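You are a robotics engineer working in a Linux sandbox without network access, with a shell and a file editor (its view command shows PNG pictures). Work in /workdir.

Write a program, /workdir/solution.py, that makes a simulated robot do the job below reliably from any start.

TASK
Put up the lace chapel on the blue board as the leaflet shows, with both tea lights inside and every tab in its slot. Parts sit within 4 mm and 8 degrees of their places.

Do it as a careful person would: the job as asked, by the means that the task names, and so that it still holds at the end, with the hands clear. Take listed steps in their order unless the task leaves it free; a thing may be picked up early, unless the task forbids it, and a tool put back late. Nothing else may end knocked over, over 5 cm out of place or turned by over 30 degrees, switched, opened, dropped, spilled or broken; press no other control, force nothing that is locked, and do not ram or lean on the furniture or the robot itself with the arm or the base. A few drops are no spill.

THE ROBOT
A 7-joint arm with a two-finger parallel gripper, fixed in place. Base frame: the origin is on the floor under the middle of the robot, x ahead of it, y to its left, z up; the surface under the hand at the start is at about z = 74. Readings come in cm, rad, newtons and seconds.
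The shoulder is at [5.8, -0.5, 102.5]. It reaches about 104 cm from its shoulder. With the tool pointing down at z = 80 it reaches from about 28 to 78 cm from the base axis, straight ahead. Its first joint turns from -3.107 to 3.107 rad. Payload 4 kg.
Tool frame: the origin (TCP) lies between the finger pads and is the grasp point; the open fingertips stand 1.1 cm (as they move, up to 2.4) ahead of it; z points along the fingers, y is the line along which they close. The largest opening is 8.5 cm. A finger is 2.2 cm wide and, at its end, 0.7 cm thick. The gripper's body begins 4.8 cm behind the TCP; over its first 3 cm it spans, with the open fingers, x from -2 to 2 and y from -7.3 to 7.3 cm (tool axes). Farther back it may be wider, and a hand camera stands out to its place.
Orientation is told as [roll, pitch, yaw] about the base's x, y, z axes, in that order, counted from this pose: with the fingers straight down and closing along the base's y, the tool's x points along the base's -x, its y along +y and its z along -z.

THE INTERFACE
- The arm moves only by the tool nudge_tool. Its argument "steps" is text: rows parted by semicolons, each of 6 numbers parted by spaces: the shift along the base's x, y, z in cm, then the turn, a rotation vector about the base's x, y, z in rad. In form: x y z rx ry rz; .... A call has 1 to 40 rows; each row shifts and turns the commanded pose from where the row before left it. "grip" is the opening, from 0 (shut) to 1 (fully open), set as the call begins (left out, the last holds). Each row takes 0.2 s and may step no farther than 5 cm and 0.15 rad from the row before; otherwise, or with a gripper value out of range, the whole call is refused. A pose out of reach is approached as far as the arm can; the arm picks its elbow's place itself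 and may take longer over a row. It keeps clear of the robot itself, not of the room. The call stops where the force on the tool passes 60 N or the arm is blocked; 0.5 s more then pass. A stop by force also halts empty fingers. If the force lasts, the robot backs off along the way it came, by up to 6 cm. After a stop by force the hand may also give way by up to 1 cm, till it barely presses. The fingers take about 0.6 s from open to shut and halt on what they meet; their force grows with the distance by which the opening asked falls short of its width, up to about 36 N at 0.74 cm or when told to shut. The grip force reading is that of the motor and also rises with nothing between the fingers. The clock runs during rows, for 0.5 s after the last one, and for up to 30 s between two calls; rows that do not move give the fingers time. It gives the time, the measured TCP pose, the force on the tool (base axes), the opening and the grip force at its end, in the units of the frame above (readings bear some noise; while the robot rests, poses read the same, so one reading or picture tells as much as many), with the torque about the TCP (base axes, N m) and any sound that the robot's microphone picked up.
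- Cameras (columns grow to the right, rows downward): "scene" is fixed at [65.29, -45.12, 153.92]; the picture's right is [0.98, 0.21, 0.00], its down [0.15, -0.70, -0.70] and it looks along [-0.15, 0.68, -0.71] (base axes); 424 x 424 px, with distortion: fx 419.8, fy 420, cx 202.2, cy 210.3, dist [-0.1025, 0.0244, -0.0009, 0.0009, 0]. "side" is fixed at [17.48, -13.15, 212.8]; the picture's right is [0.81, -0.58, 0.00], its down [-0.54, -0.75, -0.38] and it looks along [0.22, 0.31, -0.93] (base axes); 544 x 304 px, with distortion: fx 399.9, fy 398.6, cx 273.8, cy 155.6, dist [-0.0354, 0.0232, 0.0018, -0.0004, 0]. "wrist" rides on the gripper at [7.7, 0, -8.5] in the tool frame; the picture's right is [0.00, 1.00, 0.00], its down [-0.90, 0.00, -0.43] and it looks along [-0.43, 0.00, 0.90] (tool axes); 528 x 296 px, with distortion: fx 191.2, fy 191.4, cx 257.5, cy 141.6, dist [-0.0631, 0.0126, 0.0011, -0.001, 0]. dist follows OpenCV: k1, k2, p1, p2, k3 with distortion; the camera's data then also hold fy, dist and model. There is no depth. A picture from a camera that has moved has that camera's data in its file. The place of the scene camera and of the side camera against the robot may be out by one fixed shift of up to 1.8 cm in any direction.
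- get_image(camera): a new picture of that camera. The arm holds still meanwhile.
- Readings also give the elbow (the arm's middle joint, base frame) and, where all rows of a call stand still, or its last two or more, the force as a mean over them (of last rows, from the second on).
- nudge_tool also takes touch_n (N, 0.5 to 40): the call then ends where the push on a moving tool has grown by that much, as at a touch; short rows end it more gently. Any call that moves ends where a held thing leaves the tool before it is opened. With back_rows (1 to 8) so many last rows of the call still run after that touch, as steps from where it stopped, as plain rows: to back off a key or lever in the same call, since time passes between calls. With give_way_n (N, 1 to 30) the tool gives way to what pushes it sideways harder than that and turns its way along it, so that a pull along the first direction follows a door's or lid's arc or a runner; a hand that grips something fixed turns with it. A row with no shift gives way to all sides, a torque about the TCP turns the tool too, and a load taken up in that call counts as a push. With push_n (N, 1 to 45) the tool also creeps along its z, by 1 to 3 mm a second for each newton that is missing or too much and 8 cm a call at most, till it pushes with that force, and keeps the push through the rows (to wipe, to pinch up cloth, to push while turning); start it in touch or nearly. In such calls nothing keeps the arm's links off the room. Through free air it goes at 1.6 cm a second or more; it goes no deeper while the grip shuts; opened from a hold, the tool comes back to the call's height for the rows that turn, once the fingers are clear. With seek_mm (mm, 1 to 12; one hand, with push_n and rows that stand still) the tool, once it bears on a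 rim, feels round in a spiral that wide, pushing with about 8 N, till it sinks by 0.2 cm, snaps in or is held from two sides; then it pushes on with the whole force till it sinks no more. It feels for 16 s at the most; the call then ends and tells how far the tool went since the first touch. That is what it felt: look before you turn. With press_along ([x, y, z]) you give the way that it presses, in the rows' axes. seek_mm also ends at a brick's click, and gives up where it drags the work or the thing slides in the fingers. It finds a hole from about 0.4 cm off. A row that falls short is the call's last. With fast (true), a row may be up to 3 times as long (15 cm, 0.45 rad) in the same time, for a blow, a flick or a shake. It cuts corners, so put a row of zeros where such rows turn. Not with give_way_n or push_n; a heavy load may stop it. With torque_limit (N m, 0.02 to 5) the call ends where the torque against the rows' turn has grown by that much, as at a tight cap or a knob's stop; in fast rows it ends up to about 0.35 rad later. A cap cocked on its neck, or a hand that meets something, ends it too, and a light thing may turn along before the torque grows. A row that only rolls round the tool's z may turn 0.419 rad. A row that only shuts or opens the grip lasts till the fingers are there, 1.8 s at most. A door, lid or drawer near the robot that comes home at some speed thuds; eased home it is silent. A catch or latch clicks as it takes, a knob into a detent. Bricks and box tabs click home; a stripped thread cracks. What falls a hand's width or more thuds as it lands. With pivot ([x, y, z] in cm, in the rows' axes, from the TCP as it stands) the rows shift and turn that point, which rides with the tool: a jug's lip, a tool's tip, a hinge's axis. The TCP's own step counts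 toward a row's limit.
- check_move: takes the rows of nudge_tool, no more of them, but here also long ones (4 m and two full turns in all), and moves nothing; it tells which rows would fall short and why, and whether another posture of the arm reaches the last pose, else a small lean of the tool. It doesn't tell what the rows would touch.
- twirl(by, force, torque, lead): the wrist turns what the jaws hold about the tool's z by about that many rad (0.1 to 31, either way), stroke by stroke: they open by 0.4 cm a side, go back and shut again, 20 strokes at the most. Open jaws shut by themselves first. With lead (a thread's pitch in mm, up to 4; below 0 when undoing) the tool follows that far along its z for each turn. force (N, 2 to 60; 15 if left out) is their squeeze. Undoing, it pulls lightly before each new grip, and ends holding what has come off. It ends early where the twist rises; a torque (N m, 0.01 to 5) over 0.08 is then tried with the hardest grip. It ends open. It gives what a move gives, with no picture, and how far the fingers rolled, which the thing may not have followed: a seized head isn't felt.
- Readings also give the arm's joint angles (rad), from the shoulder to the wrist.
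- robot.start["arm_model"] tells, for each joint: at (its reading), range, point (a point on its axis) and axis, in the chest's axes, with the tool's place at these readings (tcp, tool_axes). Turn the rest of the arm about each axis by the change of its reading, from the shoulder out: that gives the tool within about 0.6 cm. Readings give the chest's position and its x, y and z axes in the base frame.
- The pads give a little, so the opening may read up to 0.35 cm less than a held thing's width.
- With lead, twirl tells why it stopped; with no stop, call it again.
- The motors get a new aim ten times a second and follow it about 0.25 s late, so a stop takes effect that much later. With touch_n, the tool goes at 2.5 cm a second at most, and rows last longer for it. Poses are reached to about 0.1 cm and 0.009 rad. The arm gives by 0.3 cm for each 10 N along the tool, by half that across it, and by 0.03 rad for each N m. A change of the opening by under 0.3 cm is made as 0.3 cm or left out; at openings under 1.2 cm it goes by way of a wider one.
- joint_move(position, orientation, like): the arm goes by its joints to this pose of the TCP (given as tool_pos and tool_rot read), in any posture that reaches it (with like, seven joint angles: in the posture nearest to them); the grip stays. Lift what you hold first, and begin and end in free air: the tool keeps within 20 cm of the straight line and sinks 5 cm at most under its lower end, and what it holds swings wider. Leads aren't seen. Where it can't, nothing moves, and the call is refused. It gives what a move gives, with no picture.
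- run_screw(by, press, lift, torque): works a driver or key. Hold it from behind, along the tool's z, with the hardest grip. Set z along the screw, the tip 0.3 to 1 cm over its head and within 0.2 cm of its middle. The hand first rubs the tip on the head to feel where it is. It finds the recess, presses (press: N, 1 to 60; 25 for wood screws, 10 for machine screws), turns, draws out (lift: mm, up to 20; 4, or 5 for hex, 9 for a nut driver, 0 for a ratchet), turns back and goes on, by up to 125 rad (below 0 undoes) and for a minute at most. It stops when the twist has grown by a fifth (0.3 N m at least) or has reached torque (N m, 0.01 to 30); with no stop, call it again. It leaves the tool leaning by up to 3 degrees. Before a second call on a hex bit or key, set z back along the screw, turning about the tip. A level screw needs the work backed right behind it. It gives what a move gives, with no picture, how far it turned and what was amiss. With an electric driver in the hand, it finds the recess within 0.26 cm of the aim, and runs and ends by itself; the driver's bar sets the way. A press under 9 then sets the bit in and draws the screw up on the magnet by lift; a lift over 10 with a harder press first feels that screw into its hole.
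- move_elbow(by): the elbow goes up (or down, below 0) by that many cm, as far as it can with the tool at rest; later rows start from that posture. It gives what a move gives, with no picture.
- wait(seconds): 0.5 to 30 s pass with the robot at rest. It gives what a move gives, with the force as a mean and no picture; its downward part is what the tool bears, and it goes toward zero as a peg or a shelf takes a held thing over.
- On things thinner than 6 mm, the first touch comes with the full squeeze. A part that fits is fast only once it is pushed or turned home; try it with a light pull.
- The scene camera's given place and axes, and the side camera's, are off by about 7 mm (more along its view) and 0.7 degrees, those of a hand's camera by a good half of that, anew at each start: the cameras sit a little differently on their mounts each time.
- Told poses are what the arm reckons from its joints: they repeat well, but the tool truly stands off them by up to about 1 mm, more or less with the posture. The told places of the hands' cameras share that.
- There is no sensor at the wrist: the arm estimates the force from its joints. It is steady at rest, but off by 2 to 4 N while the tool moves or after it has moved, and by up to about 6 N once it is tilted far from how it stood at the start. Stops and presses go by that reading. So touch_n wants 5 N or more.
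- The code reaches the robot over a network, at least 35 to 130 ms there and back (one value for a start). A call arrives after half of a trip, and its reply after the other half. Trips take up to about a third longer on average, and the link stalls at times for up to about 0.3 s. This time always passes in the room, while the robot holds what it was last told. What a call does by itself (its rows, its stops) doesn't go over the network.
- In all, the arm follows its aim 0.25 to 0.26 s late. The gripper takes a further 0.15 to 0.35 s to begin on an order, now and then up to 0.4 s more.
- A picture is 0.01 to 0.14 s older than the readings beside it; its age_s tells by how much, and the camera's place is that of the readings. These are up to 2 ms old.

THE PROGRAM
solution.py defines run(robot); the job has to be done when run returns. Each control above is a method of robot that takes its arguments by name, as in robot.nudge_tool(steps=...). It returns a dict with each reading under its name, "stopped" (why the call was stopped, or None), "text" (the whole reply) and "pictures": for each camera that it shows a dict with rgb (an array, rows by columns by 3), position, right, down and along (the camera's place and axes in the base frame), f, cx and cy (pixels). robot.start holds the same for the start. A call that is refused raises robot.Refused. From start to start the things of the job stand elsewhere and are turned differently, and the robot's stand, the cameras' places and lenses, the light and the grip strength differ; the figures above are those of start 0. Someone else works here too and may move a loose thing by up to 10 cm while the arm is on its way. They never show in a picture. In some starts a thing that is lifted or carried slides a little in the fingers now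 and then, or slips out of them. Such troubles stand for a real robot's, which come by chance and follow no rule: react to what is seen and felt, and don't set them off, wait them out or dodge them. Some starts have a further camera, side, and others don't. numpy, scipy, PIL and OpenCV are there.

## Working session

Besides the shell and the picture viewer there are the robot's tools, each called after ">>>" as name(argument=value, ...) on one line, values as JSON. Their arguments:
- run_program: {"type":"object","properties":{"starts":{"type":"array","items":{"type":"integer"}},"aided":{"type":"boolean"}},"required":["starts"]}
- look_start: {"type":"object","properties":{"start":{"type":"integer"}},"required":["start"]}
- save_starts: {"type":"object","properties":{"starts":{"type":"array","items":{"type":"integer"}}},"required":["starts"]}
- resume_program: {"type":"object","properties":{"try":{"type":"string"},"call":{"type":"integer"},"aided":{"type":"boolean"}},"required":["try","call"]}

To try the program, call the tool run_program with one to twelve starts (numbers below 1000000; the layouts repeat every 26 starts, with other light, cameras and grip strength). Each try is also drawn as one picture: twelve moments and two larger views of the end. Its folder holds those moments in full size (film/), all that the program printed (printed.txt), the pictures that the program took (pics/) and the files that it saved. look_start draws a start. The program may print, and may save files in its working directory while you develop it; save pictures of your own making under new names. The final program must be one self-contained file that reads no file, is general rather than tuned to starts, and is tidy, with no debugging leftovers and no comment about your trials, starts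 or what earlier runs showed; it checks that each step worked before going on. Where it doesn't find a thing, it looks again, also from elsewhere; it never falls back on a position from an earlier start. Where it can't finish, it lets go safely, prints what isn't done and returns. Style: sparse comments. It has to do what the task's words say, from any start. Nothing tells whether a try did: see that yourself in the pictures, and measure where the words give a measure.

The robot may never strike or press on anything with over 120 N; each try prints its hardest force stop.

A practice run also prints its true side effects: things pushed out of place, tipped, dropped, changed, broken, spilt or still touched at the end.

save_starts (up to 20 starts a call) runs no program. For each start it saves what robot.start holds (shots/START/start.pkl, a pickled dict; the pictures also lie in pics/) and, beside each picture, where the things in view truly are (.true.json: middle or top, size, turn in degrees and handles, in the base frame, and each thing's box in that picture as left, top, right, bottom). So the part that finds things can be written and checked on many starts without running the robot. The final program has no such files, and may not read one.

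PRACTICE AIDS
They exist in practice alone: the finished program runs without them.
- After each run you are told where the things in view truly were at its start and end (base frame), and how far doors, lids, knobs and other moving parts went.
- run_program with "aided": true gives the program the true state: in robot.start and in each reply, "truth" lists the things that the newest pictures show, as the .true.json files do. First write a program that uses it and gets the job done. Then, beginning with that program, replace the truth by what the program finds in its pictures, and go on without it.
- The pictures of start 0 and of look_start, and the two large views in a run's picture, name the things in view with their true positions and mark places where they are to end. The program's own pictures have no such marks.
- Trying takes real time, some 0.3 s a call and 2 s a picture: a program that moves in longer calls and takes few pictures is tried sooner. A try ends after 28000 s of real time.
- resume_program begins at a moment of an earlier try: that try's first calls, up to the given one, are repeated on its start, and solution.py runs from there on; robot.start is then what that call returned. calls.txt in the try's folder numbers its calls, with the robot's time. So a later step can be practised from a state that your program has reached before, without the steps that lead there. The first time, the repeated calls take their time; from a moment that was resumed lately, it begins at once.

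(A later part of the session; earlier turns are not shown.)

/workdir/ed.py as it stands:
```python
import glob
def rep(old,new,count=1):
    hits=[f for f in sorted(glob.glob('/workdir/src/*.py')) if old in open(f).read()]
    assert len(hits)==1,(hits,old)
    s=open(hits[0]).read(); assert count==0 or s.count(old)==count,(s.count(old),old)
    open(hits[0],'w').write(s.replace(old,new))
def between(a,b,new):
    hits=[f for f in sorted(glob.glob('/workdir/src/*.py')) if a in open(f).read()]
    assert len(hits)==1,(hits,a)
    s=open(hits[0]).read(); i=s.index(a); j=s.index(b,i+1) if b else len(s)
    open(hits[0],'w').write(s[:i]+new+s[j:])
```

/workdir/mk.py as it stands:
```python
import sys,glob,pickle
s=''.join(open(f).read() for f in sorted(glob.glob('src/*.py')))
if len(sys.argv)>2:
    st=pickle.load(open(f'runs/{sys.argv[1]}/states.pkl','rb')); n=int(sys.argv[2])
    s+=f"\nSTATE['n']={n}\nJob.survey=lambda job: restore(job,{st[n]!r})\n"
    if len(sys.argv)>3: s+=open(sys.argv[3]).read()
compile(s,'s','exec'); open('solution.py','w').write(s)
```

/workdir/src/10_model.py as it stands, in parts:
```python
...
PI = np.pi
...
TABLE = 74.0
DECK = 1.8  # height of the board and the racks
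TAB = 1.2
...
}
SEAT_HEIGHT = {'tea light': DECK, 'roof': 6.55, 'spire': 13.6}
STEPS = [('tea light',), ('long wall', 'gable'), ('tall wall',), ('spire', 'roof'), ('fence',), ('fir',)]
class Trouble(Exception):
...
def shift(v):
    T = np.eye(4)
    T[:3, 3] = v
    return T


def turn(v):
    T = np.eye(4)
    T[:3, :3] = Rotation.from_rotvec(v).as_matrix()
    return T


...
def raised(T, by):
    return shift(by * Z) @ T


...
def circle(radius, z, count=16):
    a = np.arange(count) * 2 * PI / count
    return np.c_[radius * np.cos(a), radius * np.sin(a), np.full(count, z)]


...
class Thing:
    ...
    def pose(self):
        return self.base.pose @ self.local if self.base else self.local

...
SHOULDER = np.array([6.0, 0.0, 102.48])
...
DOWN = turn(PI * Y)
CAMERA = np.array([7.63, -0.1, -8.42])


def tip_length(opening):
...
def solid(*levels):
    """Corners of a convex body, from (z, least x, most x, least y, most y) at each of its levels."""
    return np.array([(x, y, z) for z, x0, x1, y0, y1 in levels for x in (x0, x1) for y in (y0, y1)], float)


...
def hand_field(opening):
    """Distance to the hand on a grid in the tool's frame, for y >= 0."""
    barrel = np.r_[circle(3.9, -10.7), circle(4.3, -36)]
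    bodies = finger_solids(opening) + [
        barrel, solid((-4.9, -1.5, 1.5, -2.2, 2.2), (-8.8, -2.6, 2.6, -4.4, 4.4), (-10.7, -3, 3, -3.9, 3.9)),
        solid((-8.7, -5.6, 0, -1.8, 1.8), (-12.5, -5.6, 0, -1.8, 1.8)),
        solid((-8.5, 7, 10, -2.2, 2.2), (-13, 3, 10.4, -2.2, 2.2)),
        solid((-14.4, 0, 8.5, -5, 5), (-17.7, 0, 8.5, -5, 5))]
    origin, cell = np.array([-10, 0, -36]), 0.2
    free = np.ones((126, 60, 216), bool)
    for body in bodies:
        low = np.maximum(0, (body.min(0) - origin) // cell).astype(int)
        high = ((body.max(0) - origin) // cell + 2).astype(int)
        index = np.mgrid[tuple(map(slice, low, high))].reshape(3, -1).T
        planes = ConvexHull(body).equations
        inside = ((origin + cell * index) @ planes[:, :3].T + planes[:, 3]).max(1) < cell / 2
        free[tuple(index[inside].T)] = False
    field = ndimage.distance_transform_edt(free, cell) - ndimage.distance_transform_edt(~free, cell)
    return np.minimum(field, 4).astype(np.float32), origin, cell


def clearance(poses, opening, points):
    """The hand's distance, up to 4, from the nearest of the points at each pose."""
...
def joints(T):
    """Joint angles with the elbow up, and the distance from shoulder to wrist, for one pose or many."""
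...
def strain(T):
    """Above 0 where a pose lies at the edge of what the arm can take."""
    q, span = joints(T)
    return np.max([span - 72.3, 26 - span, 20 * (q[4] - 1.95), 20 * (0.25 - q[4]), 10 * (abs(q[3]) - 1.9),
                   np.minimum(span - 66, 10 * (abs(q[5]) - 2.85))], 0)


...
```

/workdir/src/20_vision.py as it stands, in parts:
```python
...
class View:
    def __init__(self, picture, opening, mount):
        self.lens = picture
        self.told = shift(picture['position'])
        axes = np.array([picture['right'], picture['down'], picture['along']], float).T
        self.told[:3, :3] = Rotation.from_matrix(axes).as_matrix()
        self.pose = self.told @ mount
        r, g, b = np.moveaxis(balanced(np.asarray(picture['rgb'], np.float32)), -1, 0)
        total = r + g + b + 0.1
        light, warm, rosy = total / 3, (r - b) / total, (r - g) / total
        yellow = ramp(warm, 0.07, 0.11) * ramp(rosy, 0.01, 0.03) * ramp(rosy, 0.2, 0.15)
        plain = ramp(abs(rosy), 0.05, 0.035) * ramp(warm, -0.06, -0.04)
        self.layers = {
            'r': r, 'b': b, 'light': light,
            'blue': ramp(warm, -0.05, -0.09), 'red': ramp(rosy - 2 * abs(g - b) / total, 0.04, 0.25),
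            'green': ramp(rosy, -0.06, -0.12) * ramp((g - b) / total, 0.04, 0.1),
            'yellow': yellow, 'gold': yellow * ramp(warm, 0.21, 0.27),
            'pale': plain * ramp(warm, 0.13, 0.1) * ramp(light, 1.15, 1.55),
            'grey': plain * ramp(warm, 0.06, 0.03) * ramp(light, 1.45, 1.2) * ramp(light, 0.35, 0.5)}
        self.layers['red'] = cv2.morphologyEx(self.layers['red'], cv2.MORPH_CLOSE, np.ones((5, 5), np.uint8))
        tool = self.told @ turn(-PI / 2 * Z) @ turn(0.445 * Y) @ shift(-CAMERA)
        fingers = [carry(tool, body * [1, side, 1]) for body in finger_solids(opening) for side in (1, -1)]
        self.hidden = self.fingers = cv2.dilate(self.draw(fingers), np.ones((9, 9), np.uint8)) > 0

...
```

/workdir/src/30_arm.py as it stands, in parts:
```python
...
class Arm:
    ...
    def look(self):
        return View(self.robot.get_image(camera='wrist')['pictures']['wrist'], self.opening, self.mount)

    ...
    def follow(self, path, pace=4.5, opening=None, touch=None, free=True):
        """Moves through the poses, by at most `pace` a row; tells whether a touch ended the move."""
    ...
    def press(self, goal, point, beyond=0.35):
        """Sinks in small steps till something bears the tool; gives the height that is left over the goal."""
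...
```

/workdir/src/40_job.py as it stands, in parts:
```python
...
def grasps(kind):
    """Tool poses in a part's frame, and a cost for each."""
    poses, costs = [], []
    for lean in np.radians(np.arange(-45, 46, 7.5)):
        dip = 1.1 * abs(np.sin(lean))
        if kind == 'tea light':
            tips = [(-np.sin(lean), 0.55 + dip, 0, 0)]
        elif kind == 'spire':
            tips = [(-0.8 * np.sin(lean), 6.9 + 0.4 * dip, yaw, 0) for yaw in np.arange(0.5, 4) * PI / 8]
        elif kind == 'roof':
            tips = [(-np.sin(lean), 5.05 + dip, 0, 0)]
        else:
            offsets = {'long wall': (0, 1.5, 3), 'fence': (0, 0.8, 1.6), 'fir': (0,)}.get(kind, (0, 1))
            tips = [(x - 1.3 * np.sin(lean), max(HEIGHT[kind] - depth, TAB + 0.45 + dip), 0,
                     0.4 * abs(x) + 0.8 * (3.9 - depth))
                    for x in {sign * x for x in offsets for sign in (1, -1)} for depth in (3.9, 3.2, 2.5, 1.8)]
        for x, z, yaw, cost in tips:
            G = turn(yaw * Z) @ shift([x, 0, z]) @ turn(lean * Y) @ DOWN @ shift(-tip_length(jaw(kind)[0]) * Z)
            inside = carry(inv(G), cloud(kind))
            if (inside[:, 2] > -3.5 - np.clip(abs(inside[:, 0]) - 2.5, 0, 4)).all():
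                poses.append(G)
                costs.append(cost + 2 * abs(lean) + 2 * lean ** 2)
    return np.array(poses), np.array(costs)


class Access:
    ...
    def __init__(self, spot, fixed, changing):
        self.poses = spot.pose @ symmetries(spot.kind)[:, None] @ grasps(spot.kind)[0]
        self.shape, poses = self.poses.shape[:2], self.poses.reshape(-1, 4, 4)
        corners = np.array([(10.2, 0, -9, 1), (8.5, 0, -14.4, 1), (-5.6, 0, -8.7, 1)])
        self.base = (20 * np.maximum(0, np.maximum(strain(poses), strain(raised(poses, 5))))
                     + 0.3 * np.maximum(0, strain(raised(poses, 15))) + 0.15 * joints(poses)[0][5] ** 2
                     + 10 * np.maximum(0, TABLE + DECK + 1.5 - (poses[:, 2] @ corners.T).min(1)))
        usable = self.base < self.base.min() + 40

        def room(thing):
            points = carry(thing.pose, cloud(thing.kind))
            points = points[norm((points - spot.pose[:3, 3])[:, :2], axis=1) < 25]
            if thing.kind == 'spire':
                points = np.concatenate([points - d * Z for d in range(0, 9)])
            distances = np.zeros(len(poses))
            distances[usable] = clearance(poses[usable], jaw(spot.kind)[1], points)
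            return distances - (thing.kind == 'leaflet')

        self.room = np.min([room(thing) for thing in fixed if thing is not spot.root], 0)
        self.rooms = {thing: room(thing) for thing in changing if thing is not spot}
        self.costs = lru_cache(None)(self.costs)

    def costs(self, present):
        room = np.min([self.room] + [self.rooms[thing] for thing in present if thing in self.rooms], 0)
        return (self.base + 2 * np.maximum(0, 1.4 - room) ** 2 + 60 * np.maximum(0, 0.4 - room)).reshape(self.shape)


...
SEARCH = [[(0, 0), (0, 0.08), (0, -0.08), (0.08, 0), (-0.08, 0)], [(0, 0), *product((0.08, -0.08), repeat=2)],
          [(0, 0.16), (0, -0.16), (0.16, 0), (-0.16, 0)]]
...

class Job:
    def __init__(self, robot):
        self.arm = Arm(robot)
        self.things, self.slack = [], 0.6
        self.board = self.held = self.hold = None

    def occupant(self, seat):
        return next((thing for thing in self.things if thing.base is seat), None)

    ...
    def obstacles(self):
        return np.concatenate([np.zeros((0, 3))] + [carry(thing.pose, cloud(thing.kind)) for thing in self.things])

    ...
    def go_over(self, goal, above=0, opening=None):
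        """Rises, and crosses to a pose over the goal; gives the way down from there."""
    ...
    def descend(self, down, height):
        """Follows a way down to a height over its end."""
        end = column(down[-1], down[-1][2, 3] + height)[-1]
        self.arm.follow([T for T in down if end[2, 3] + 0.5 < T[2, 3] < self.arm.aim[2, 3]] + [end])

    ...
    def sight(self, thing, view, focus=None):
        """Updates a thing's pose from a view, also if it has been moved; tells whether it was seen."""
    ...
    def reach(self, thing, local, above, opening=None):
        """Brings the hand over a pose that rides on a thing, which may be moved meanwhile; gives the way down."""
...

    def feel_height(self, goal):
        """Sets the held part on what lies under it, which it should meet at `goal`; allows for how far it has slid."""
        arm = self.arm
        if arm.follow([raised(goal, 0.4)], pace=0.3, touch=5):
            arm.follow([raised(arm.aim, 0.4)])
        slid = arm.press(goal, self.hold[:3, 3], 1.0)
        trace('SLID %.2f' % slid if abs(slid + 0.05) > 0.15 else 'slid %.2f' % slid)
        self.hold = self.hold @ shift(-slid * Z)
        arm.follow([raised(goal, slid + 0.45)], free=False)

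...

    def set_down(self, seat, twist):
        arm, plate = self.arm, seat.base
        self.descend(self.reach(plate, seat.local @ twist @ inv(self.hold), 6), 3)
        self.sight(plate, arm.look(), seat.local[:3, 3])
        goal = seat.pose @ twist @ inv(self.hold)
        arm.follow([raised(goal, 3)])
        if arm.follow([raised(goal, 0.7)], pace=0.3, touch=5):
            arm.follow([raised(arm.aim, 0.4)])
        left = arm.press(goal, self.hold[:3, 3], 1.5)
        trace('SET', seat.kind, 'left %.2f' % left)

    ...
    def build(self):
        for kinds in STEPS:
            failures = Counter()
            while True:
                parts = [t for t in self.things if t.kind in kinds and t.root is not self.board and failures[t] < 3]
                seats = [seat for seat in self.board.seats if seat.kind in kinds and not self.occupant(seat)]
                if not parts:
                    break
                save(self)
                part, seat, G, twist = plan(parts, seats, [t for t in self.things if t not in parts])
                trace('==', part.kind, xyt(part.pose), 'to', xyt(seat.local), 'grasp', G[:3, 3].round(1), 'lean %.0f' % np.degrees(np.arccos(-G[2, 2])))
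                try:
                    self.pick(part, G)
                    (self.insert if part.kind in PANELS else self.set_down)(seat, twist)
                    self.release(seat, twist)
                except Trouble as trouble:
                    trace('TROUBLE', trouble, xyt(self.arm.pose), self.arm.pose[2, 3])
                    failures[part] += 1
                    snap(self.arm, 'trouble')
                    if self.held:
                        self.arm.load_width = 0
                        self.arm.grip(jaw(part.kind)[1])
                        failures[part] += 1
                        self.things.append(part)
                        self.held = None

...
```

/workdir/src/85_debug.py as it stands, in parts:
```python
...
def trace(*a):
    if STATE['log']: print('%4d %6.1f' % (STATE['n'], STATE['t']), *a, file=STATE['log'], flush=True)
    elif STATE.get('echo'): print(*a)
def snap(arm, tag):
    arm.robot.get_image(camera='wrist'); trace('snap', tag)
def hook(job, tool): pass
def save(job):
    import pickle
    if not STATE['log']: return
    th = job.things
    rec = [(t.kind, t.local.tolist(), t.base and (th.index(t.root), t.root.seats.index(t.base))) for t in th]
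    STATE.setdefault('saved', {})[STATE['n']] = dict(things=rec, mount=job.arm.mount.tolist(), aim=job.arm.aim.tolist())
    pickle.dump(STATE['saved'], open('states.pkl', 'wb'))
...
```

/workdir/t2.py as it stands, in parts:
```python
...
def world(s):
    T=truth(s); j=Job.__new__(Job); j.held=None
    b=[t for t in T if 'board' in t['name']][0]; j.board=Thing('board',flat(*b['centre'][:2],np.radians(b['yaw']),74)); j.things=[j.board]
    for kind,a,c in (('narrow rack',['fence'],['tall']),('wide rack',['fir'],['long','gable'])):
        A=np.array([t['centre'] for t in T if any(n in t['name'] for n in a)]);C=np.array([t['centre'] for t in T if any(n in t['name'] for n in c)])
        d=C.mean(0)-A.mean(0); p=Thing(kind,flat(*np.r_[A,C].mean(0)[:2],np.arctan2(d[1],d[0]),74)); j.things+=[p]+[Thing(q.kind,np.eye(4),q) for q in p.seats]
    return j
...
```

View /workdir/v/a.png

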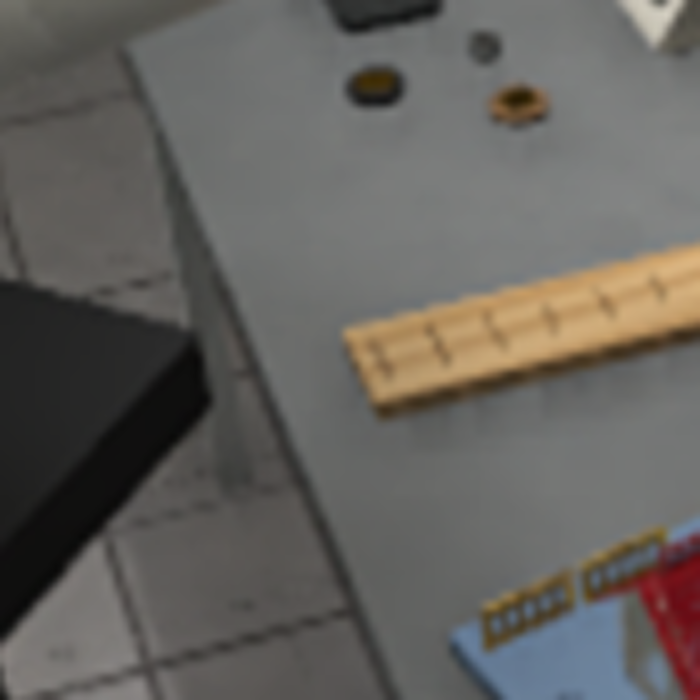

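```bash
cd /workdir && python3 - <<'E'
from ed import *
rep("'spire': 13.6}","'spire': 11.8}")
rep("{'tea light': DECK, 'roof': 6.55,","{'tea light': DECK, 'roof': 6.45,")
rep("solid((-8.7, -5.6, 0, -1.8, 1.8), (-12.5, -5.6, 0, -1.8, 1.8))","solid((-8.4, -6.5, 0, -2.8, 2.8), (-12.5, -6.5, 0, -2.8, 2.8))")
rep("(-5.6, 0, -8.7, 1)","(-6.5, 0, -8.4, 1)")
rep("np.radians(np.arange(-45, 46, 7.5))","np.radians([*np.arange(-45, 46, 7.5), -3.5, 3.5])")
rep("'fir': (0,)}","'fir': (0, 0.5, 1)}")
rep("0.4 * abs(x) + 0.8 * (3.9 - depth))","0.6 * abs(x) + 1.5 * (3.9 - depth))")
rep("2 * np.maximum(0, 1.4 - room) ** 2 + 60 * np.maximum(0, 0.4 - room)","2 * np.maximum(0, 1.2 - room) ** 2 + 60 * np.maximum(0, 0.4 - room)")
rep("CAMERA = np.array([7.63, -0.1, -8.42])\n","CAMERA = np.array([7.63, -0.1, -8.42])\nLENS = shift(CAMERA) @ turn(-0.445 * Y) @ turn(PI / 2 * Z)\n")
rep("self.told @ turn(-PI / 2 * Z) @ turn(0.445 * Y) @ shift(-CAMERA)","self.told @ inv(LENS)")
rep("class Job:",'''def viewpoints(point, obstacles, count, distance=26):
    """Tool poses that show a point from directions as unlike each other as the arm and the room allow."""
    azimuth = np.arctan2(point[1], point[0] - SHOULDER[0])
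    ways = np.concatenate([circle(np.sin(a), np.cos(a), 12) for a in np.radians([3, 25, 40, 52])])
    hands = np.array([turn(azimuth * Z) @ turn(-tilt * Y) @ turn((PI + spin) * Z) @ DOWN @ shift(-CAMERA)
                      for spin in (0, 0.8, -0.8, 1.6, -1.6) for tilt in (0, 0.35, 0.7, -0.3)])
    poses = (np.array([shift(point + distance * way) for way in ways])[:, None] @ hands).reshape(-1, 4, 4)
    x, y, z = (inv(poses @ LENS) @ np.r_[point, 1])[:, :3].T
    poses = poses[(abs(x) < 0.9 * z) & (abs(y + 0.3 * z) < 0.22 * z) & (strain(poses) < -0.5)]
    poses = poses[clearance(poses, 5.2, obstacles) > 3]
    if not len(poses):
        return []
    eyes, chosen = (poses @ LENS)[:, :3, 3], [0]
    while len(chosen) < count:
        chosen.append(norm(eyes[:, None] - eyes[chosen], axis=-1).min(1).round(1).argmax())
    return [poses[i] for i in [0] + sorted(set(chosen) - {0}, key=lambda i: joints(poses[i])[0][5])]


class Job:''')
between("    def feel_height(","    def set_down(",'''    def lower(self, goal, free, beyond):
        """Lowers the held part till it bears, with care from `free` over the goal on; gives the height that is left."""
        arm = self.arm
        if arm.follow([raised(goal, free)], pace=0.3, touch=5):
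            arm.follow([raised(arm.aim, 0.4)])
        return arm.press(goal, self.hold[:3, 3], beyond)

    def insert(self, seat, twist):
        arm, plate = self.arm, seat.base

        def tool(along=0.0, across=0.0, height=0.0):
            return seat.pose @ shift([along, across, height]) @ twist @ inv(self.hold)

        self.descend(self.reach(plate, inv(plate.pose) @ tool(0, 0, TAB), 5), 4)
        self.sight(plate, arm.look(), seat.local[:3, 3])
        arm.follow([tool(0, 0, TAB + 4)])
        left = self.lower(tool(), TAB + 0.45, 0.35)
        trace('TRY', seat.kind, 0, 0, 'left %.2f' % left)
        for offsets in SEARCH:
            if left < 0.7:
                return
            # The deck beside the slot tells how far the panel has slid in the fingers.
            arm.follow([tool(0, 0, left + TAB + 0.4)], pace=0.5, free=False)
            arm.follow([tool(0, 0.5, left + TAB + 0.4)])
            self.sight(plate, arm.look(), seat.local[:3, 3])
            slid = arm.press(tool(0, 0.5, TAB), self.hold[:3, 3], 1.0)
            trace('SLID %.2f' % slid)
            self.hold = self.hold @ shift(-slid * Z)
            for along, across in offsets:
                arm.follow([raised(arm.aim, tool(0, 0, TAB + 0.3)[2, 3] - arm.aim[2, 3])], pace=0.5, free=False)
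                arm.follow([tool(along, across, TAB + 0.45)], free=False)
                left = arm.press(tool(along, across), self.hold[:3, 3])
                trace('TRY', seat.kind, along, across, 'left %.2f' % left)
                if left < 0.7:
                    return
        raise Trouble(f'the {seat.kind} does not go into its slot')

''')
between("        if arm.follow([raised(goal, 0.7)]","        trace('SET'","        left = self.lower(goal, 0.7, 1.5)\n")
rep("""                        failures[part] += 1
                        self.things.append(part)
                        self.held = None
""","""                        failures[part] += 3
                        self.held = None
                        save(self)
                        snap(self.arm, 'scene')
                        spot = np.r_[self.arm.pose[:2, 3], TABLE + 3]
                        spot[:2] += np.clip(part.pose[:2, 3] - spot[:2], -4, 4)
                        self.things.append(part)
                        for T in viewpoints(spot, self.obstacles(), 8):
                            self.go_over(T)
                            snap(self.arm, 'ring')
""")
rep("arm.robot.get_image(camera='wrist'); trace","arm.robot.get_image(camera='scene' if tag == 'scene' else 'wrist'); trace")
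E
cat t2.py
```

```text
from lib import *
def world(s):
    T=truth(s); j=Job.__new__(Job); j.held=None
    b=[t for t in T if 'board' in t['name']][0]; j.board=Thing('board',flat(*b['centre'][:2],np.radians(b['yaw']),74)); j.things=[j.board]
    for kind,a,c in (('narrow rack',['fence'],['tall']),('wide rack',['fir'],['long','gable'])):
        A=np.array([t['centre'] for t in T if any(n in t['name'] for n in a)]);C=np.array([t['centre'] for t in T if any(n in t['name'] for n in c)])
        d=C.mean(0)-A.mean(0); p=Thing(kind,flat(*np.r_[A,C].mean(0)[:2],np.arctan2(d[1],d[0]),74)); j.things+=[p]+[Thing(q.kind,np.eye(4),q) for q in p.seats]
    return j
if __name__=='__main__':
  for s in range(26):
    j=world(s); o=[]; t0=time.time()
    for kinds in STEPS:
        while True:
            parts=[t for t in j.things if t.kind in kinds and t.root is not j.board]; seats=[q for q in j.board.seats if q.kind in kinds and not j.occupant(q)]
            if not parts: j.things+=[Thing(q.kind,np.eye(4),q) for q in seats]; break
            part,seat,G,tw=plan(parts,seats,[t for t in j.things if t not in parts]); j.things.remove(part)
            pts=np.concatenate([carry(t.pose,cloud(t.kind)) for t in j.things if t.kind not in PLATES]); A=part.pose@G; B=seat.pose@tw@G
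            cs=[np.array(column(T,T[2,3]+15)) for T in (A,B)]; c=min(clearance(c,1.3,pts).min() for c in cs); st=max(strain(c).max() for c in cs)
            o.append('%s%.0f'%(part.kind[:2],np.degrees(np.arccos(-G[2,2])))+('/c%.1f'%c if c<.5 else '')+('/S%.1f'%st if st>0.05 else ''))
            part.base,part.local=seat,tw; j.things.append(part)
    print(s,'%.0fs'%(time.time()-t0),*o)
```

```bash
cd /workdir && python3 t2.py | awk '{o=$1" "$2; for(i=3;i<=NF;i++) if($i ~ /\//) o=o" "$i; print o}' | paste -sd'|' ; cat > t3.py <<'E'
from t2 import *
for s in (2,4):
  j=world(s)
  for t in (j.things[2],j.things[-1]):
    t0=time.time(); p=t.pose[:3,3]+2*Z; V=viewpoints(p,j.obstacles(),8); print(p,round(time.time()-t0,1),[((T@LENS)[:2,3]-p[:2]).round().tolist()+[float(joints(T)[0][5].round(1))] for T in V])
E
python3 t3.py; python3 mk.py
```

```text
0 9s ta0/c0.4 fe15/c0.2 fi4/c0.4|1 12s lo0/c0.4 ta0/c0.4 fe23/c0.5|2 9s ta0/c0.4 fe23/c0.5 fi4/c-0.2|3 10s lo0/c0.4 ta0/c0.4 fe23/c0.5|4 8s lo0/c0.4 ta0/c0.4 fe23/c0.5/S1.8|5 11s lo0/c0.4 ta0/c0.4 fe23/c0.5|6 11s lo0/c0.4 ta0/c0.4 fe23/c0.5|7 11s lo0/c0.4 ta0/c0.4 fe23/c0.5|8 12s lo0/c0.4 ta0/c0.4 fe23/c0.5|9 11s lo0/c0.4 ta0/c0.4 fe15/c0.2/S0.1|10 10s ta0/c0.4 fe23/c0.5|11 11s ta0/c0.4 fe23/c0.5|12 11s lo0/c0.4 ta0/c0.4 fe23/c0.5|13 12s lo0/c0.4 ta0/c0.4 fe37/c0.3|14 13s ta0/c0.4 fe23/c0.5|15 12s lo0/c0.4 ta0/c0.4 fe23/c0.5|16 9s lo0/c0.4 ta0/c0.4 fe38/c0.2|17 12s lo0/c0.4 ta0/c0.4 fe23/c0.5|18 12s ta0/c0.4 fe23/c0.5|19 10s lo0/c0.4 ta0/c0.4 fe23/c0.5|20 12s lo0/c0.4 ta0/c0.4 fe23/c0.5|21 9s lo0/c0.4 ta0/c0.4 fe30/c0.4|22 13s lo0/c0.4 ta0/c0.4 fe23/c0.5|23 9s lo0/c0.4 ta0/c0.4 fe30/c0.4|24 9s lo0/c0.4 ta0/c0.4 fe23/c0.5|25 7s ta0/c0.4 fe30/c0.4 fi0/c-2.0/S1.1
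[30.381 21.872 76.6  ] 0.6 [[1.0, -0.0, 0.0], [10.0, 18.0, -1.0], [-0.0, -11.0, -0.7], [-8.0, 14.0, -0.5], [11.0, -0.0, 0.2], [14.0, -8.0, 0.5], [-11.0, 0.0, 0.7], [14.0, 8.0, 1.0]]
[83.005 -1.567 76.6  ] 0.0 [[1.0, 0.0, 0.9], [-20.0, 0.0, -1.8], [-18.0, -10.0, -0.6], [0.0, 11.0, -0.2], [-10.0, -5.0, 0.2], [0.0, -11.0, 0.2], [-8.0, 14.0, 0.7], [-10.0, 5.0, 0.8]]
[32.18  -5.934 76.6  ] 0.0 [[1.0, 0.0, -0.0], [-10.0, -5.0, -1.6], [17.0, 0.0, -1.0], [8.0, 14.0, -0.6], [10.0, 5.0, -0.3], [0.0, -17.0, 0.6], [18.0, -10.0, 1.0], [-10.0, 5.0, 1.9]]
[ 56.99  -50.997  76.6  ] 0.0 [[1.0, 0.0, -0.0], [-18.0, 10.0, -1.7], [-10.0, 5.0, -0.9], [-20.0, 0.0, -0.4], [0.0, 11.0, -0.2], [-5.0, -10.0, 0.2], [0.0, 20.0, 0.4], [-10.0, 18.0, 1.7]]
```

>>> run_program(starts=[0,1,5,6,8,9,13,16])

```text
start 0: the program ran to its end; ended at 982 s after 812 calls; force stops 0; side effects: chapel light broken; picture: runs/015_start0/film.png
truly, at the start (base frame, cm): blue slotted board middle [55.3, 22.1, 75.1], turned -136.0 degrees; lace fence middle [28.5, 31.1, 76.8], turned -41.0 degrees; lace fence middle [31.0, 34.0, 76.8], turned -41.0 degrees; lace fence middle [33.4, 36.9, 76.8], turned -41.0 degrees; lace fence middle [35.9, 39.7, 76.8], turned -41.0 degrees; tall lace wall middle [38.5, 42.7, 81.1], turned -41.0 degrees; tall lace wall middle [41.0, 45.5, 81.1], turned -41.0 degrees; tall lace wall middle [43.5, 48.4, 81.1], turned -41.0 degrees; tall lace wall middle [46.0, 51.3, 81.1], turned -41.0 degrees; lace fir middle [69.6, -2.6, 79.2], turned -20.0 degrees; lace fir middle [70.9, 1.0, 79.2], turned -20.0 degrees; lace fir middle [72.2, 4.5, 79.2], turned -20.0 degrees; long lace wall middle [73.5, 8.1, 77.9], turned -20.0 degrees; long lace wall middle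 [74.7, 11.7, 77.9], turned -20.0 degrees; lace gable middle [76.0, 15.3, 79.9], turned -20.0 degrees; lace gable middle [77.3, 18.9, 79.9], turned -20.0 degrees
truly, at the end (base frame, cm): blue slotted board middle [55.3, 22.1, 75.1], turned -136.0 degrees; lace fence middle [56.6, 37.0, 75.9], turned -136.0 degrees; lace fence middle [60.7, 33.5, 76.7], turned -136.0 degrees; lace fence middle [47.0, 22.7, 76.8], turned -136.0 degrees; lace fence middle [42.4, 18.2, 76.8], turned -136.0 degrees; tall lace wall middle [55.2, 36.8, 75.4], turned -87.0 degrees; tall lace wall middle [64.0, 26.7, 81.1], turned 134.0 degrees; tall lace wall middle [63.9, 22.9, 81.2], turned -136.0 degrees; tall lace wall middle [60.3, 26.6, 81.2], turned -136.0 degrees; lace fir middle [49.5, 8.9, 79.2], turned 44.0 degrees; lace fir middle [68.1, 28.2, 79.2], turned 44.0 degrees; lace fir middle [45.3, 13.2, 79.2], turned 44.0 degrees; long lace wall middle [51.9, 20.0, 77.9], turned 44.0 degrees; long lace wall middle [57.0, 14.8, 77.9], turned 44.0 degrees; lace gable middle [58.4, 21.2, 79.9], turned -46.0 degrees; lace gable middle [50.5, 13.6, 79.9], turned -46.0 degrees
solution.py:1030: RuntimeWarning: invalid value encountered in arccos
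  trace('==', part.kind, xyt(part.pose), 'to', xyt(seat.local), 'grasp', G[:3, 3].round(1), 'lean %.0f' % np.degrees(np.arccos(-G[2, 2])))

start 1: the program ran to its end; ended at 875 s after 618 calls; force stops 0; side effects: none; picture: runs/015_start1/film.png
truly, at the start (base frame, cm): blue slotted board middle [48.0, -20.2, 75.1], turned -105.0 degrees; lace fence middle [35.5, 3.4, 76.8], turned -90.0 degrees; lace fence middle [39.3, 3.4, 76.8], turned -90.0 degrees; lace fence middle [43.1, 3.4, 76.8], turned -90.0 degrees; lace fence middle [46.9, 3.4, 76.8], turned -90.0 degrees; tall lace wall middle [50.8, 3.4, 81.1], turned -90.0 degrees; tall lace wall middle [54.6, 3.5, 81.1], turned -90.0 degrees; tall lace wall middle [58.4, 3.5, 81.1], turned -90.0 degrees; tall lace wall middle [62.2, 3.5, 81.1], turned -90.0 degrees; lace fir middle [28.3, -48.5, 79.2], turned -87.0 degrees; lace fir middle [32.1, -48.2, 79.2], turned -87.0 degrees; lace fir middle [35.8, -48.0, 79.2], turned -87.0 degrees; long lace wall middle [39.6, -47.8, 77.9], turned -87.0 degrees; long lace wall middle [43.4, -47.6, 77.9], turned -87.0 degrees; lace gable middle [47.2, -47.4, 79.9], turned -87.0 degrees; lace gable middle [51.0, -47.2, 79.9], turned -87.0 degrees
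truly, at the end (base frame, cm): blue slotted board middle [48.1, -20.2, 75.1], turned -105.0 degrees; lace fence middle [45.1, -7.0, 76.8], turned -105.0 degrees; lace fence middle [43.5, -13.1, 76.8], turned 75.0 degrees; lace fence middle [39.1, -30.2, 76.8], turned 75.0 degrees; lace fence middle [40.7, -24.0, 76.8], turned -104.0 degrees; tall lace wall middle [51.1, 3.4, 81.1], turned -90.0 degrees; tall lace wall middle [55.0, -15.0, 81.2], turned 75.0 degrees; tall lace wall middle [53.3, -11.7, 81.1], turned 166.0 degrees; tall lace wall middle [49.9, -13.6, 81.1], turned 75.0 degrees; lace fir middle [44.2, -33.0, 79.2], turned -105.0 degrees; lace fir middle [50.0, -34.5, 79.2], turned -105.0 degrees; lace fir middle [55.8, -8.3, 79.2], turned 75.0 degrees; long lace wall middle [53.3, -25.5, 77.9], turned -105.0 degrees; long lace wall middle [46.3, -23.7, 77.9], turned -105.0 degrees; lace gable middle [51.2, -19.4, 79.9], turned -14.0 degrees; lace gable middle [48.5, -30.0, 79.9], turned -15.0 degrees

start 5: the program ran to its end; ended at 784 s after 546 calls; force stops 0; side effects: none; picture: runs/015_start5/film.png
truly, at the start (base frame, cm): blue slotted board middle [47.4, 28.0, 75.1], turned -40.0 degrees; lace fence middle [18.6, 31.8, 76.8], turned -47.0 degrees; lace fence middle [21.4, 34.4, 76.8], turned -47.0 degrees; lace fence middle [24.2, 37.0, 76.8], turned -47.0 degrees; lace fence middle [26.9, 39.6, 76.8], turned -47.0 degrees; tall lace wall middle [29.8, 42.3, 81.1], turned -47.0 degrees; tall lace wall middle [32.6, 44.9, 81.1], turned -47.0 degrees; tall lace wall middle [35.3, 47.5, 81.1], turned -47.0 degrees; tall lace wall middle [38.1, 50.1, 81.1], turned -47.0 degrees; lace fir middle [60.0, -4.7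, 79.2], turned -33.0 degrees; lace fir middle [62.1, -1.5, 79.2], turned -33.0 degrees; lace fir middle [64.2, 1.7, 79.2], turned -33.0 degrees; long lace wall middle [66.2, 4.8, 77.9], turned -33.0 degrees; long lace wall middle [68.3, 8.0, 77.9], turned -33.0 degrees; lace gable middle [70.4, 11.2, 79.9], turned -33.0 degrees; lace gable middle [72.5, 14.4, 79.9], turned -33.0 degrees
truly, at the end (base frame, cm): blue slotted board middle [47.3, 28.0, 75.1], turned -41.0 degrees; lace fence middle [34.1, 31.1, 76.8], turned 139.0 degrees; lace fence middle [47.5, 19.6, 76.8], turned 139.0 degrees; lace fence middle [39.0, 26.9, 76.8], turned 139.0 degrees; lace fence middle [52.3, 15.5, 76.8], turned 139.0 degrees; tall lace wall middle [42.2, 32.5, 81.1], turned 139.0 degrees; tall lace wall middle [45.6, 36.5, 81.1], turned 139.0 degrees; tall lace wall middle [41.8, 36.3, 81.1], turned -130.0 degrees; tall lace wall middle [46.0, 32.8, 81.1], turned -130.0 degrees; lace fir middle [57.1, 18.9, 79.2], turned -41.0 degrees; lace fir middle [61.0, 23.5, 79.2], turned -41.0 degrees; lace fir middle [40.0, 40.1, 79.2], turned 139.0 degrees; long lace wall middle [49.7, 24.8, 77.9], turned -41.0 degrees; long lace wall middle [54.4, 30.3, 77.9], turned -41.0 degrees; lace gable middle [56.2, 24.0, 79.9], turned 49.0 degrees; lace gable middle [47.9, 31.1, 79.9], turned 49.0 degrees
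solution.py:1030: RuntimeWarning: invalid value encountered in arccos
  trace('==', part.kind, xyt(part.pose), 'to', xyt(seat.local), 'grasp', G[:3, 3].round(1), 'lean %.0f' % np.degrees(np.arccos(-G[2, 2])))

start 6: the program ran to its end; ended at 46 s after 24 calls; force stops 0; side effects: none; picture: runs/015_start6/film.png
truly, at the start (base frame, cm): blue slotted board middle [45.5, 25.8, 75.1], turned 134.0 degrees; lace fence middle [22.3, 36.8, 76.8], turned -45.0 degrees; lace fence middle [25.0, 39.5, 76.8], turned -45.0 degrees; lace fence middle [27.7, 42.2, 76.8], turned -45.0 degrees; lace fence middle [30.4, 44.9, 76.8], turned -45.0 degrees; tall lace wall middle [33.1, 47.7, 81.1], turned -45.0 degrees; tall lace wall middle [35.8, 50.3, 81.1], turned -45.0 degrees; tall lace wall middle [38.5, 53.0, 81.1], turned -45.0 degrees; tall lace wall middle [41.2, 55.7, 81.1], turned -45.0 degrees; lace fir middle [61.7, 4.4, 79.2], turned -38.0 degrees; lace fir middle [64.0, 7.4, 79.2], turned -38.0 degrees; lace fir middle [66.4, 10.4, 79.2], turned -38.0 degrees; long lace wall middle [68.7, 13.4, 77.9], turned -38.0 degrees; long lace wall middle [71.0, 16.4, 77.9], turned -38.0 degrees; lace gable middle [73.4, 19.4, 79.9], turned -38.0 degrees; lace gable middle [75.7, 22.4, 79.9], turned -38.0 degrees
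truly, at the end (base frame, cm): blue slotted board middle [45.5, 25.8, 75.1], turned 134.0 degrees; lace fence middle [22.3, 36.8, 76.8], turned -45.0 degrees; lace fence middle [25.0, 39.5, 76.8], turned -45.0 degrees; lace fence middle [27.7, 42.2, 76.8], turned -45.0 degrees; lace fence middle [30.4, 44.9, 76.8], turned -45.0 degrees; tall lace wall middle [33.1, 47.7, 81.1], turned -45.0 degrees; tall lace wall middle [35.8, 50.3, 81.1], turned -45.0 degrees; tall lace wall middle [38.5, 53.0, 81.1], turned -45.0 degrees; tall lace wall middle [41.2, 55.7, 81.1], turned -45.0 degrees; lace fir middle [61.7, 4.4, 79.2], turned -38.0 degrees; lace fir middle [64.0, 7.4, 79.2], turned -38.0 degrees; lace fir middle [66.4, 10.4, 79.2], turned -38.0 degrees; long lace wall middle [68.7, 13.4, 77.9], turned -38.0 degrees; long lace wall middle [71.0, 16.4, 77.9], turned -38.0 degrees; lace gable middle [73.4, 19.4, 79.9], turned -38.0 degrees; lace gable middle [75.7, 22.4, 79.9], turned -38.0 degrees
Stopped: the board is not to be seen

start 8: the program ran to its end; ended at 50 s after 27 calls; force stops 0; side effects: none; picture: runs/015_start8/film.png
truly, at the start (base frame, cm): blue slotted board middle [39.2, -24.0, 75.1], turned -105.0 degrees; lace fence middle [31.0, 0.3, 76.8], turned -87.0 degrees; lace fence middle [34.8, 0.5, 76.8], turned -87.0 degrees; lace fence middle [38.6, 0.7, 76.8], turned -87.0 degrees; lace fence middle [42.4, 0.9, 76.8], turned -87.0 degrees; tall lace wall middle [46.3, 1.1, 81.1], turned -87.0 degrees; tall lace wall middle [50.1, 1.3, 81.1], turned -87.0 degrees; tall lace wall middle [53.9, 1.5, 81.1], turned -87.0 degrees; tall lace wall middle [57.7, 1.7, 81.1], turned -87.0 degrees; lace fir middle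 [34.4, -50.4, 79.2], turned -87.0 degrees; lace fir middle [38.2, -50.2, 79.2], turned -87.0 degrees; lace fir middle [42.0, -50.0, 79.2], turned -87.0 degrees; long lace wall middle [45.8, -49.9, 77.9], turned -87.0 degrees; long lace wall middle [49.6, -49.7, 77.9], turned -87.0 degrees; lace gable middle [53.4, -49.5, 79.9], turned -87.0 degrees; lace gable middle [57.2, -49.3, 79.9], turned -87.0 degrees
truly, at the end (base frame, cm): blue slotted board middle [39.2, -24.0, 75.1], turned -105.0 degrees; lace fence middle [31.0, 0.3, 76.8], turned -87.0 degrees; lace fence middle [34.8, 0.5, 76.8], turned -87.0 degrees; lace fence middle [38.6, 0.7, 76.8], turned -87.0 degrees; lace fence middle [42.4, 0.9, 76.8], turned -87.0 degrees; tall lace wall middle [46.3, 1.1, 81.1], turned -87.0 degrees; tall lace wall middle [50.1, 1.3, 81.1], turned -87.0 degrees; tall lace wall middle [53.9, 1.5, 81.1], turned -87.0 degrees; tall lace wall middle [57.7, 1.7, 81.1], turned -87.0 degrees; lace fir middle [34.4, -50.4, 79.2], turned -87.0 degrees; lace fir middle [38.2, -50.2, 79.2], turned -87.0 degrees; lace fir middle [42.0, -50.0, 79.2], turned -87.0 degrees; long lace wall middle [45.8, -49.9, 77.9], turned -87.0 degrees; long lace wall middle [49.6, -49.7, 77.9], turned -87.0 degrees; lace gable middle [53.4, -49.5, 79.9], turned -87.0 degrees; lace gable middle [57.2, -49.3, 79.9], turned -87.0 degrees
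Stopped: a pose was out of reach

start 9: the program ran to its end; ended at 1079 s after 946 calls; force stops 0; side effects: none; picture: runs/015_start9/film.png
truly, at the start (base frame, cm): blue slotted board middle [43.3, -23.8, 75.1], turned 176.0 degrees; lace fence middle [38.0, -6.7, 76.8], turned -83.0 degrees; lace fence middle [41.8, -6.2, 76.8], turned -83.0 degrees; lace fence middle [45.6, -5.8, 76.8], turned -83.0 degrees; lace fence middle [49.3, -5.3, 76.8], turned -83.0 degrees; tall lace wall middle [53.2, -4.9, 81.1], turned -83.0 degrees; tall lace wall middle [57.0, -4.4, 81.1], turned -83.0 degrees; tall lace wall middle [60.8, -4.0, 81.1], turned -83.0 degrees; tall lace wall middle [64.6, -3.5, 81.1], turned -83.0 degrees; lace fir middle [33.8, -51.5, 79.2], turned -102.0 degrees; lace fir middle [37.5, -52.3, 79.2], turned -102.0 degrees; lace fir middle [41.2, -53.0, 79.2], turned -102.0 degrees; long lace wall middle [44.9, -53.8, 77.9], turned -102.0 degrees; long lace wall middle [48.7, -54.6, 77.9], turned -102.0 degrees; lace gable middle [52.4, -55.4, 79.9], turned -102.0 degrees; lace gable middle [56.1, -56.1, 79.9], turned -102.0 degrees
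truly, at the end (base frame, cm): blue slotted board middle [43.5, -23.0, 75.1], turned 174.0 degrees; lace fence middle [56.1, -18.2, 76.8], turned -6.0 degrees; lace fence middle [32.2, -15.6, 76.8], turned -6.0 degrees; lace fence middle [49.7, -17.5, 76.8], turned -6.0 degrees; lace fence middle [38.6, -16.3, 76.8], turned 174.0 degrees; tall lace wall middle [52.7, -4.9, 81.1], turned -83.0 degrees; tall lace wall middle [49.5, -29.1, 81.2], turned -6.0 degrees; tall lace wall middle [52.5, -27.0, 81.2], turned -96.0 degrees; tall lace wall middle [50.2, -24.0, 81.1], turned -6.0 degrees; lace fir middle [44.2, -30.7, 77.4], turned 84.0 degrees; lace fir middle [33.7, -24.5, 79.2], turned -96.0 degrees; lace fir middle [39.0, -28.9, 79.2], turned -6.0 degrees; long lace wall middle [39.7, -21.8, 77.9], turned -6.0 degrees; long lace wall middle [29.9, -22.2, 79.0], turned -2.0 degrees; lace gable middle [55.9, -34.8, 75.4], turned 176.0 degrees; lace gable middle [29.7, -33.7, 75.2], turned -3.0 degrees

start 13: the program ran to its end; ended at 52 s after 27 calls; force stops 0; side effects: none; picture: runs/015_start13/film.png
truly, at the start (base frame, cm): blue slotted board middle [46.3, -10.4, 75.1], turned -172.0 degrees; lace fence middle [35.5, 9.2, 76.8], turned -91.0 degrees; lace fence middle [39.3, 9.1, 76.8], turned -91.0 degrees; lace fence middle [43.1, 9.0, 76.8], turned -91.0 degrees; lace fence middle [46.9, 9.0, 76.8], turned -91.0 degrees; tall lace wall middle [50.8, 8.9, 81.1], turned -91.0 degrees; tall lace wall middle [54.6, 8.8, 81.1], turned -91.0 degrees; tall lace wall middle [58.4, 8.7, 81.1], turned -91.0 degrees; tall lace wall middle [62.2, 8.6, 81.1], turned -91.0 degrees; lace fir middle [35.2, -29.8, 79.2], turned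 -92.0 degrees; lace fir middle [39.0, -30.0, 79.2], turned -92.0 degrees; lace fir middle [42.8, -30.1, 79.2], turned -92.0 degrees; long lace wall middle [46.6, -30.2, 77.9], turned -92.0 degrees; long lace wall middle [50.4, -30.4, 77.9], turned -92.0 degrees; lace gable middle [54.1, -30.5, 79.9], turned -92.0 degrees; lace gable middle [57.9, -30.6, 79.9], turned -92.0 degrees
truly, at the end (base frame, cm): blue slotted board middle [46.3, -10.4, 75.1], turned -172.0 degrees; lace fence middle [35.5, 9.2, 76.8], turned -91.0 degrees; lace fence middle [39.3, 9.1, 76.8], turned -91.0 degrees; lace fence middle [43.1, 9.0, 76.8], turned -91.0 degrees; lace fence middle [46.9, 9.0, 76.8], turned -91.0 degrees; tall lace wall middle [50.8, 8.9, 81.1], turned -91.0 degrees; tall lace wall middle [54.6, 8.8, 81.1], turned -91.0 degrees; tall lace wall middle [58.4, 8.7, 81.1], turned -91.0 degrees; tall lace wall middle [62.2, 8.6, 81.1], turned -91.0 degrees; lace fir middle [35.2, -29.8, 79.2], turned -92.0 degrees; lace fir middle [39.0, -30.0, 79.2], turned -92.0 degrees; lace fir middle [42.8, -30.1, 79.2], turned -92.0 degrees; long lace wall middle [46.6, -30.2, 77.9], turned -92.0 degrees; long lace wall middle [50.4, -30.4, 77.9], turned -92.0 degrees; lace gable middle [54.1, -30.5, 79.9], turned -92.0 degrees; lace gable middle [57.9, -30.6, 79.9], turned -92.0 degrees
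Stopped: a pose was out of reach

start 16: the program ran to its end; ended at 47 s after 27 calls; force stops 0; side effects: none; picture: runs/015_start16/film.png
truly, at the start (base frame, cm): blue slotted board middle [46.3, -14.9, 75.1], turned 161.0 degrees; lace fence middle [31.9, 4.0, 76.8], turned -90.0 degrees; lace fence middle [35.7, 4.0, 76.8], turned -90.0 degrees; lace fence middle [39.5, 4.0, 76.8], turned -90.0 degrees; lace fence middle [43.3, 4.0, 76.8], turned -90.0 degrees; tall lace wall middle [47.2, 4.0, 81.1], turned -90.0 degrees; tall lace wall middle [51.0, 4.0, 81.1], turned -90.0 degrees; tall lace wall middle [54.8, 4.0, 81.1], turned -90.0 degrees; tall lace wall middle [58.6, 4.0, 81.1], turned -90.0 degrees; lace fir middle [40.4, -45.1, 79.2], turned -110.0 degrees; lace fir middle [43.9, -46.4, 79.2], turned -110.0 degrees; lace fir middle [47.5, -47.7, 79.2], turned -110.0 degrees; long lace wall middle [51.0, -49.0, 77.9], turned -110.0 degrees; long lace wall middle [54.6, -50.3, 77.9], turned -110.0 degrees; lace gable middle [58.2, -51.7, 79.9], turned -110.0 degrees; lace gable middle [61.7, -53.0, 79.9], turned -110.0 degrees
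truly, at the end (base frame, cm): blue slotted board middle [46.3, -14.9, 75.1], turned 161.0 degrees; lace fence middle [31.9, 4.0, 76.8], turned -90.0 degrees; lace fence middle [35.7, 4.0, 76.8], turned -90.0 degrees; lace fence middle [39.5, 4.0, 76.8], turned -90.0 degrees; lace fence middle [43.3, 4.0, 76.8], turned -90.0 degrees; tall lace wall middle [47.2, 4.0, 81.1], turned -90.0 degrees; tall lace wall middle [51.0, 4.0, 81.1], turned -90.0 degrees; tall lace wall middle [54.8, 4.0, 81.1], turned -90.0 degrees; tall lace wall middle [58.6, 4.0, 81.1], turned -90.0 degrees; lace fir middle [40.4, -45.1, 79.2], turned -110.0 degrees; lace fir middle [43.9, -46.4, 79.2], turned -110.0 degrees; lace fir middle [47.5, -47.7, 79.2], turned -110.0 degrees; long lace wall middle [51.0, -49.0, 77.9], turned -110.0 degrees; long lace wall middle [54.6, -50.3, 77.9], turned -110.0 degrees; lace gable middle [58.2, -51.7, 79.9], turned -110.0 degrees; lace gable middle [61.7, -53.0, 79.9], turned -110.0 degrees
Stopped: a pose was out of reach
```

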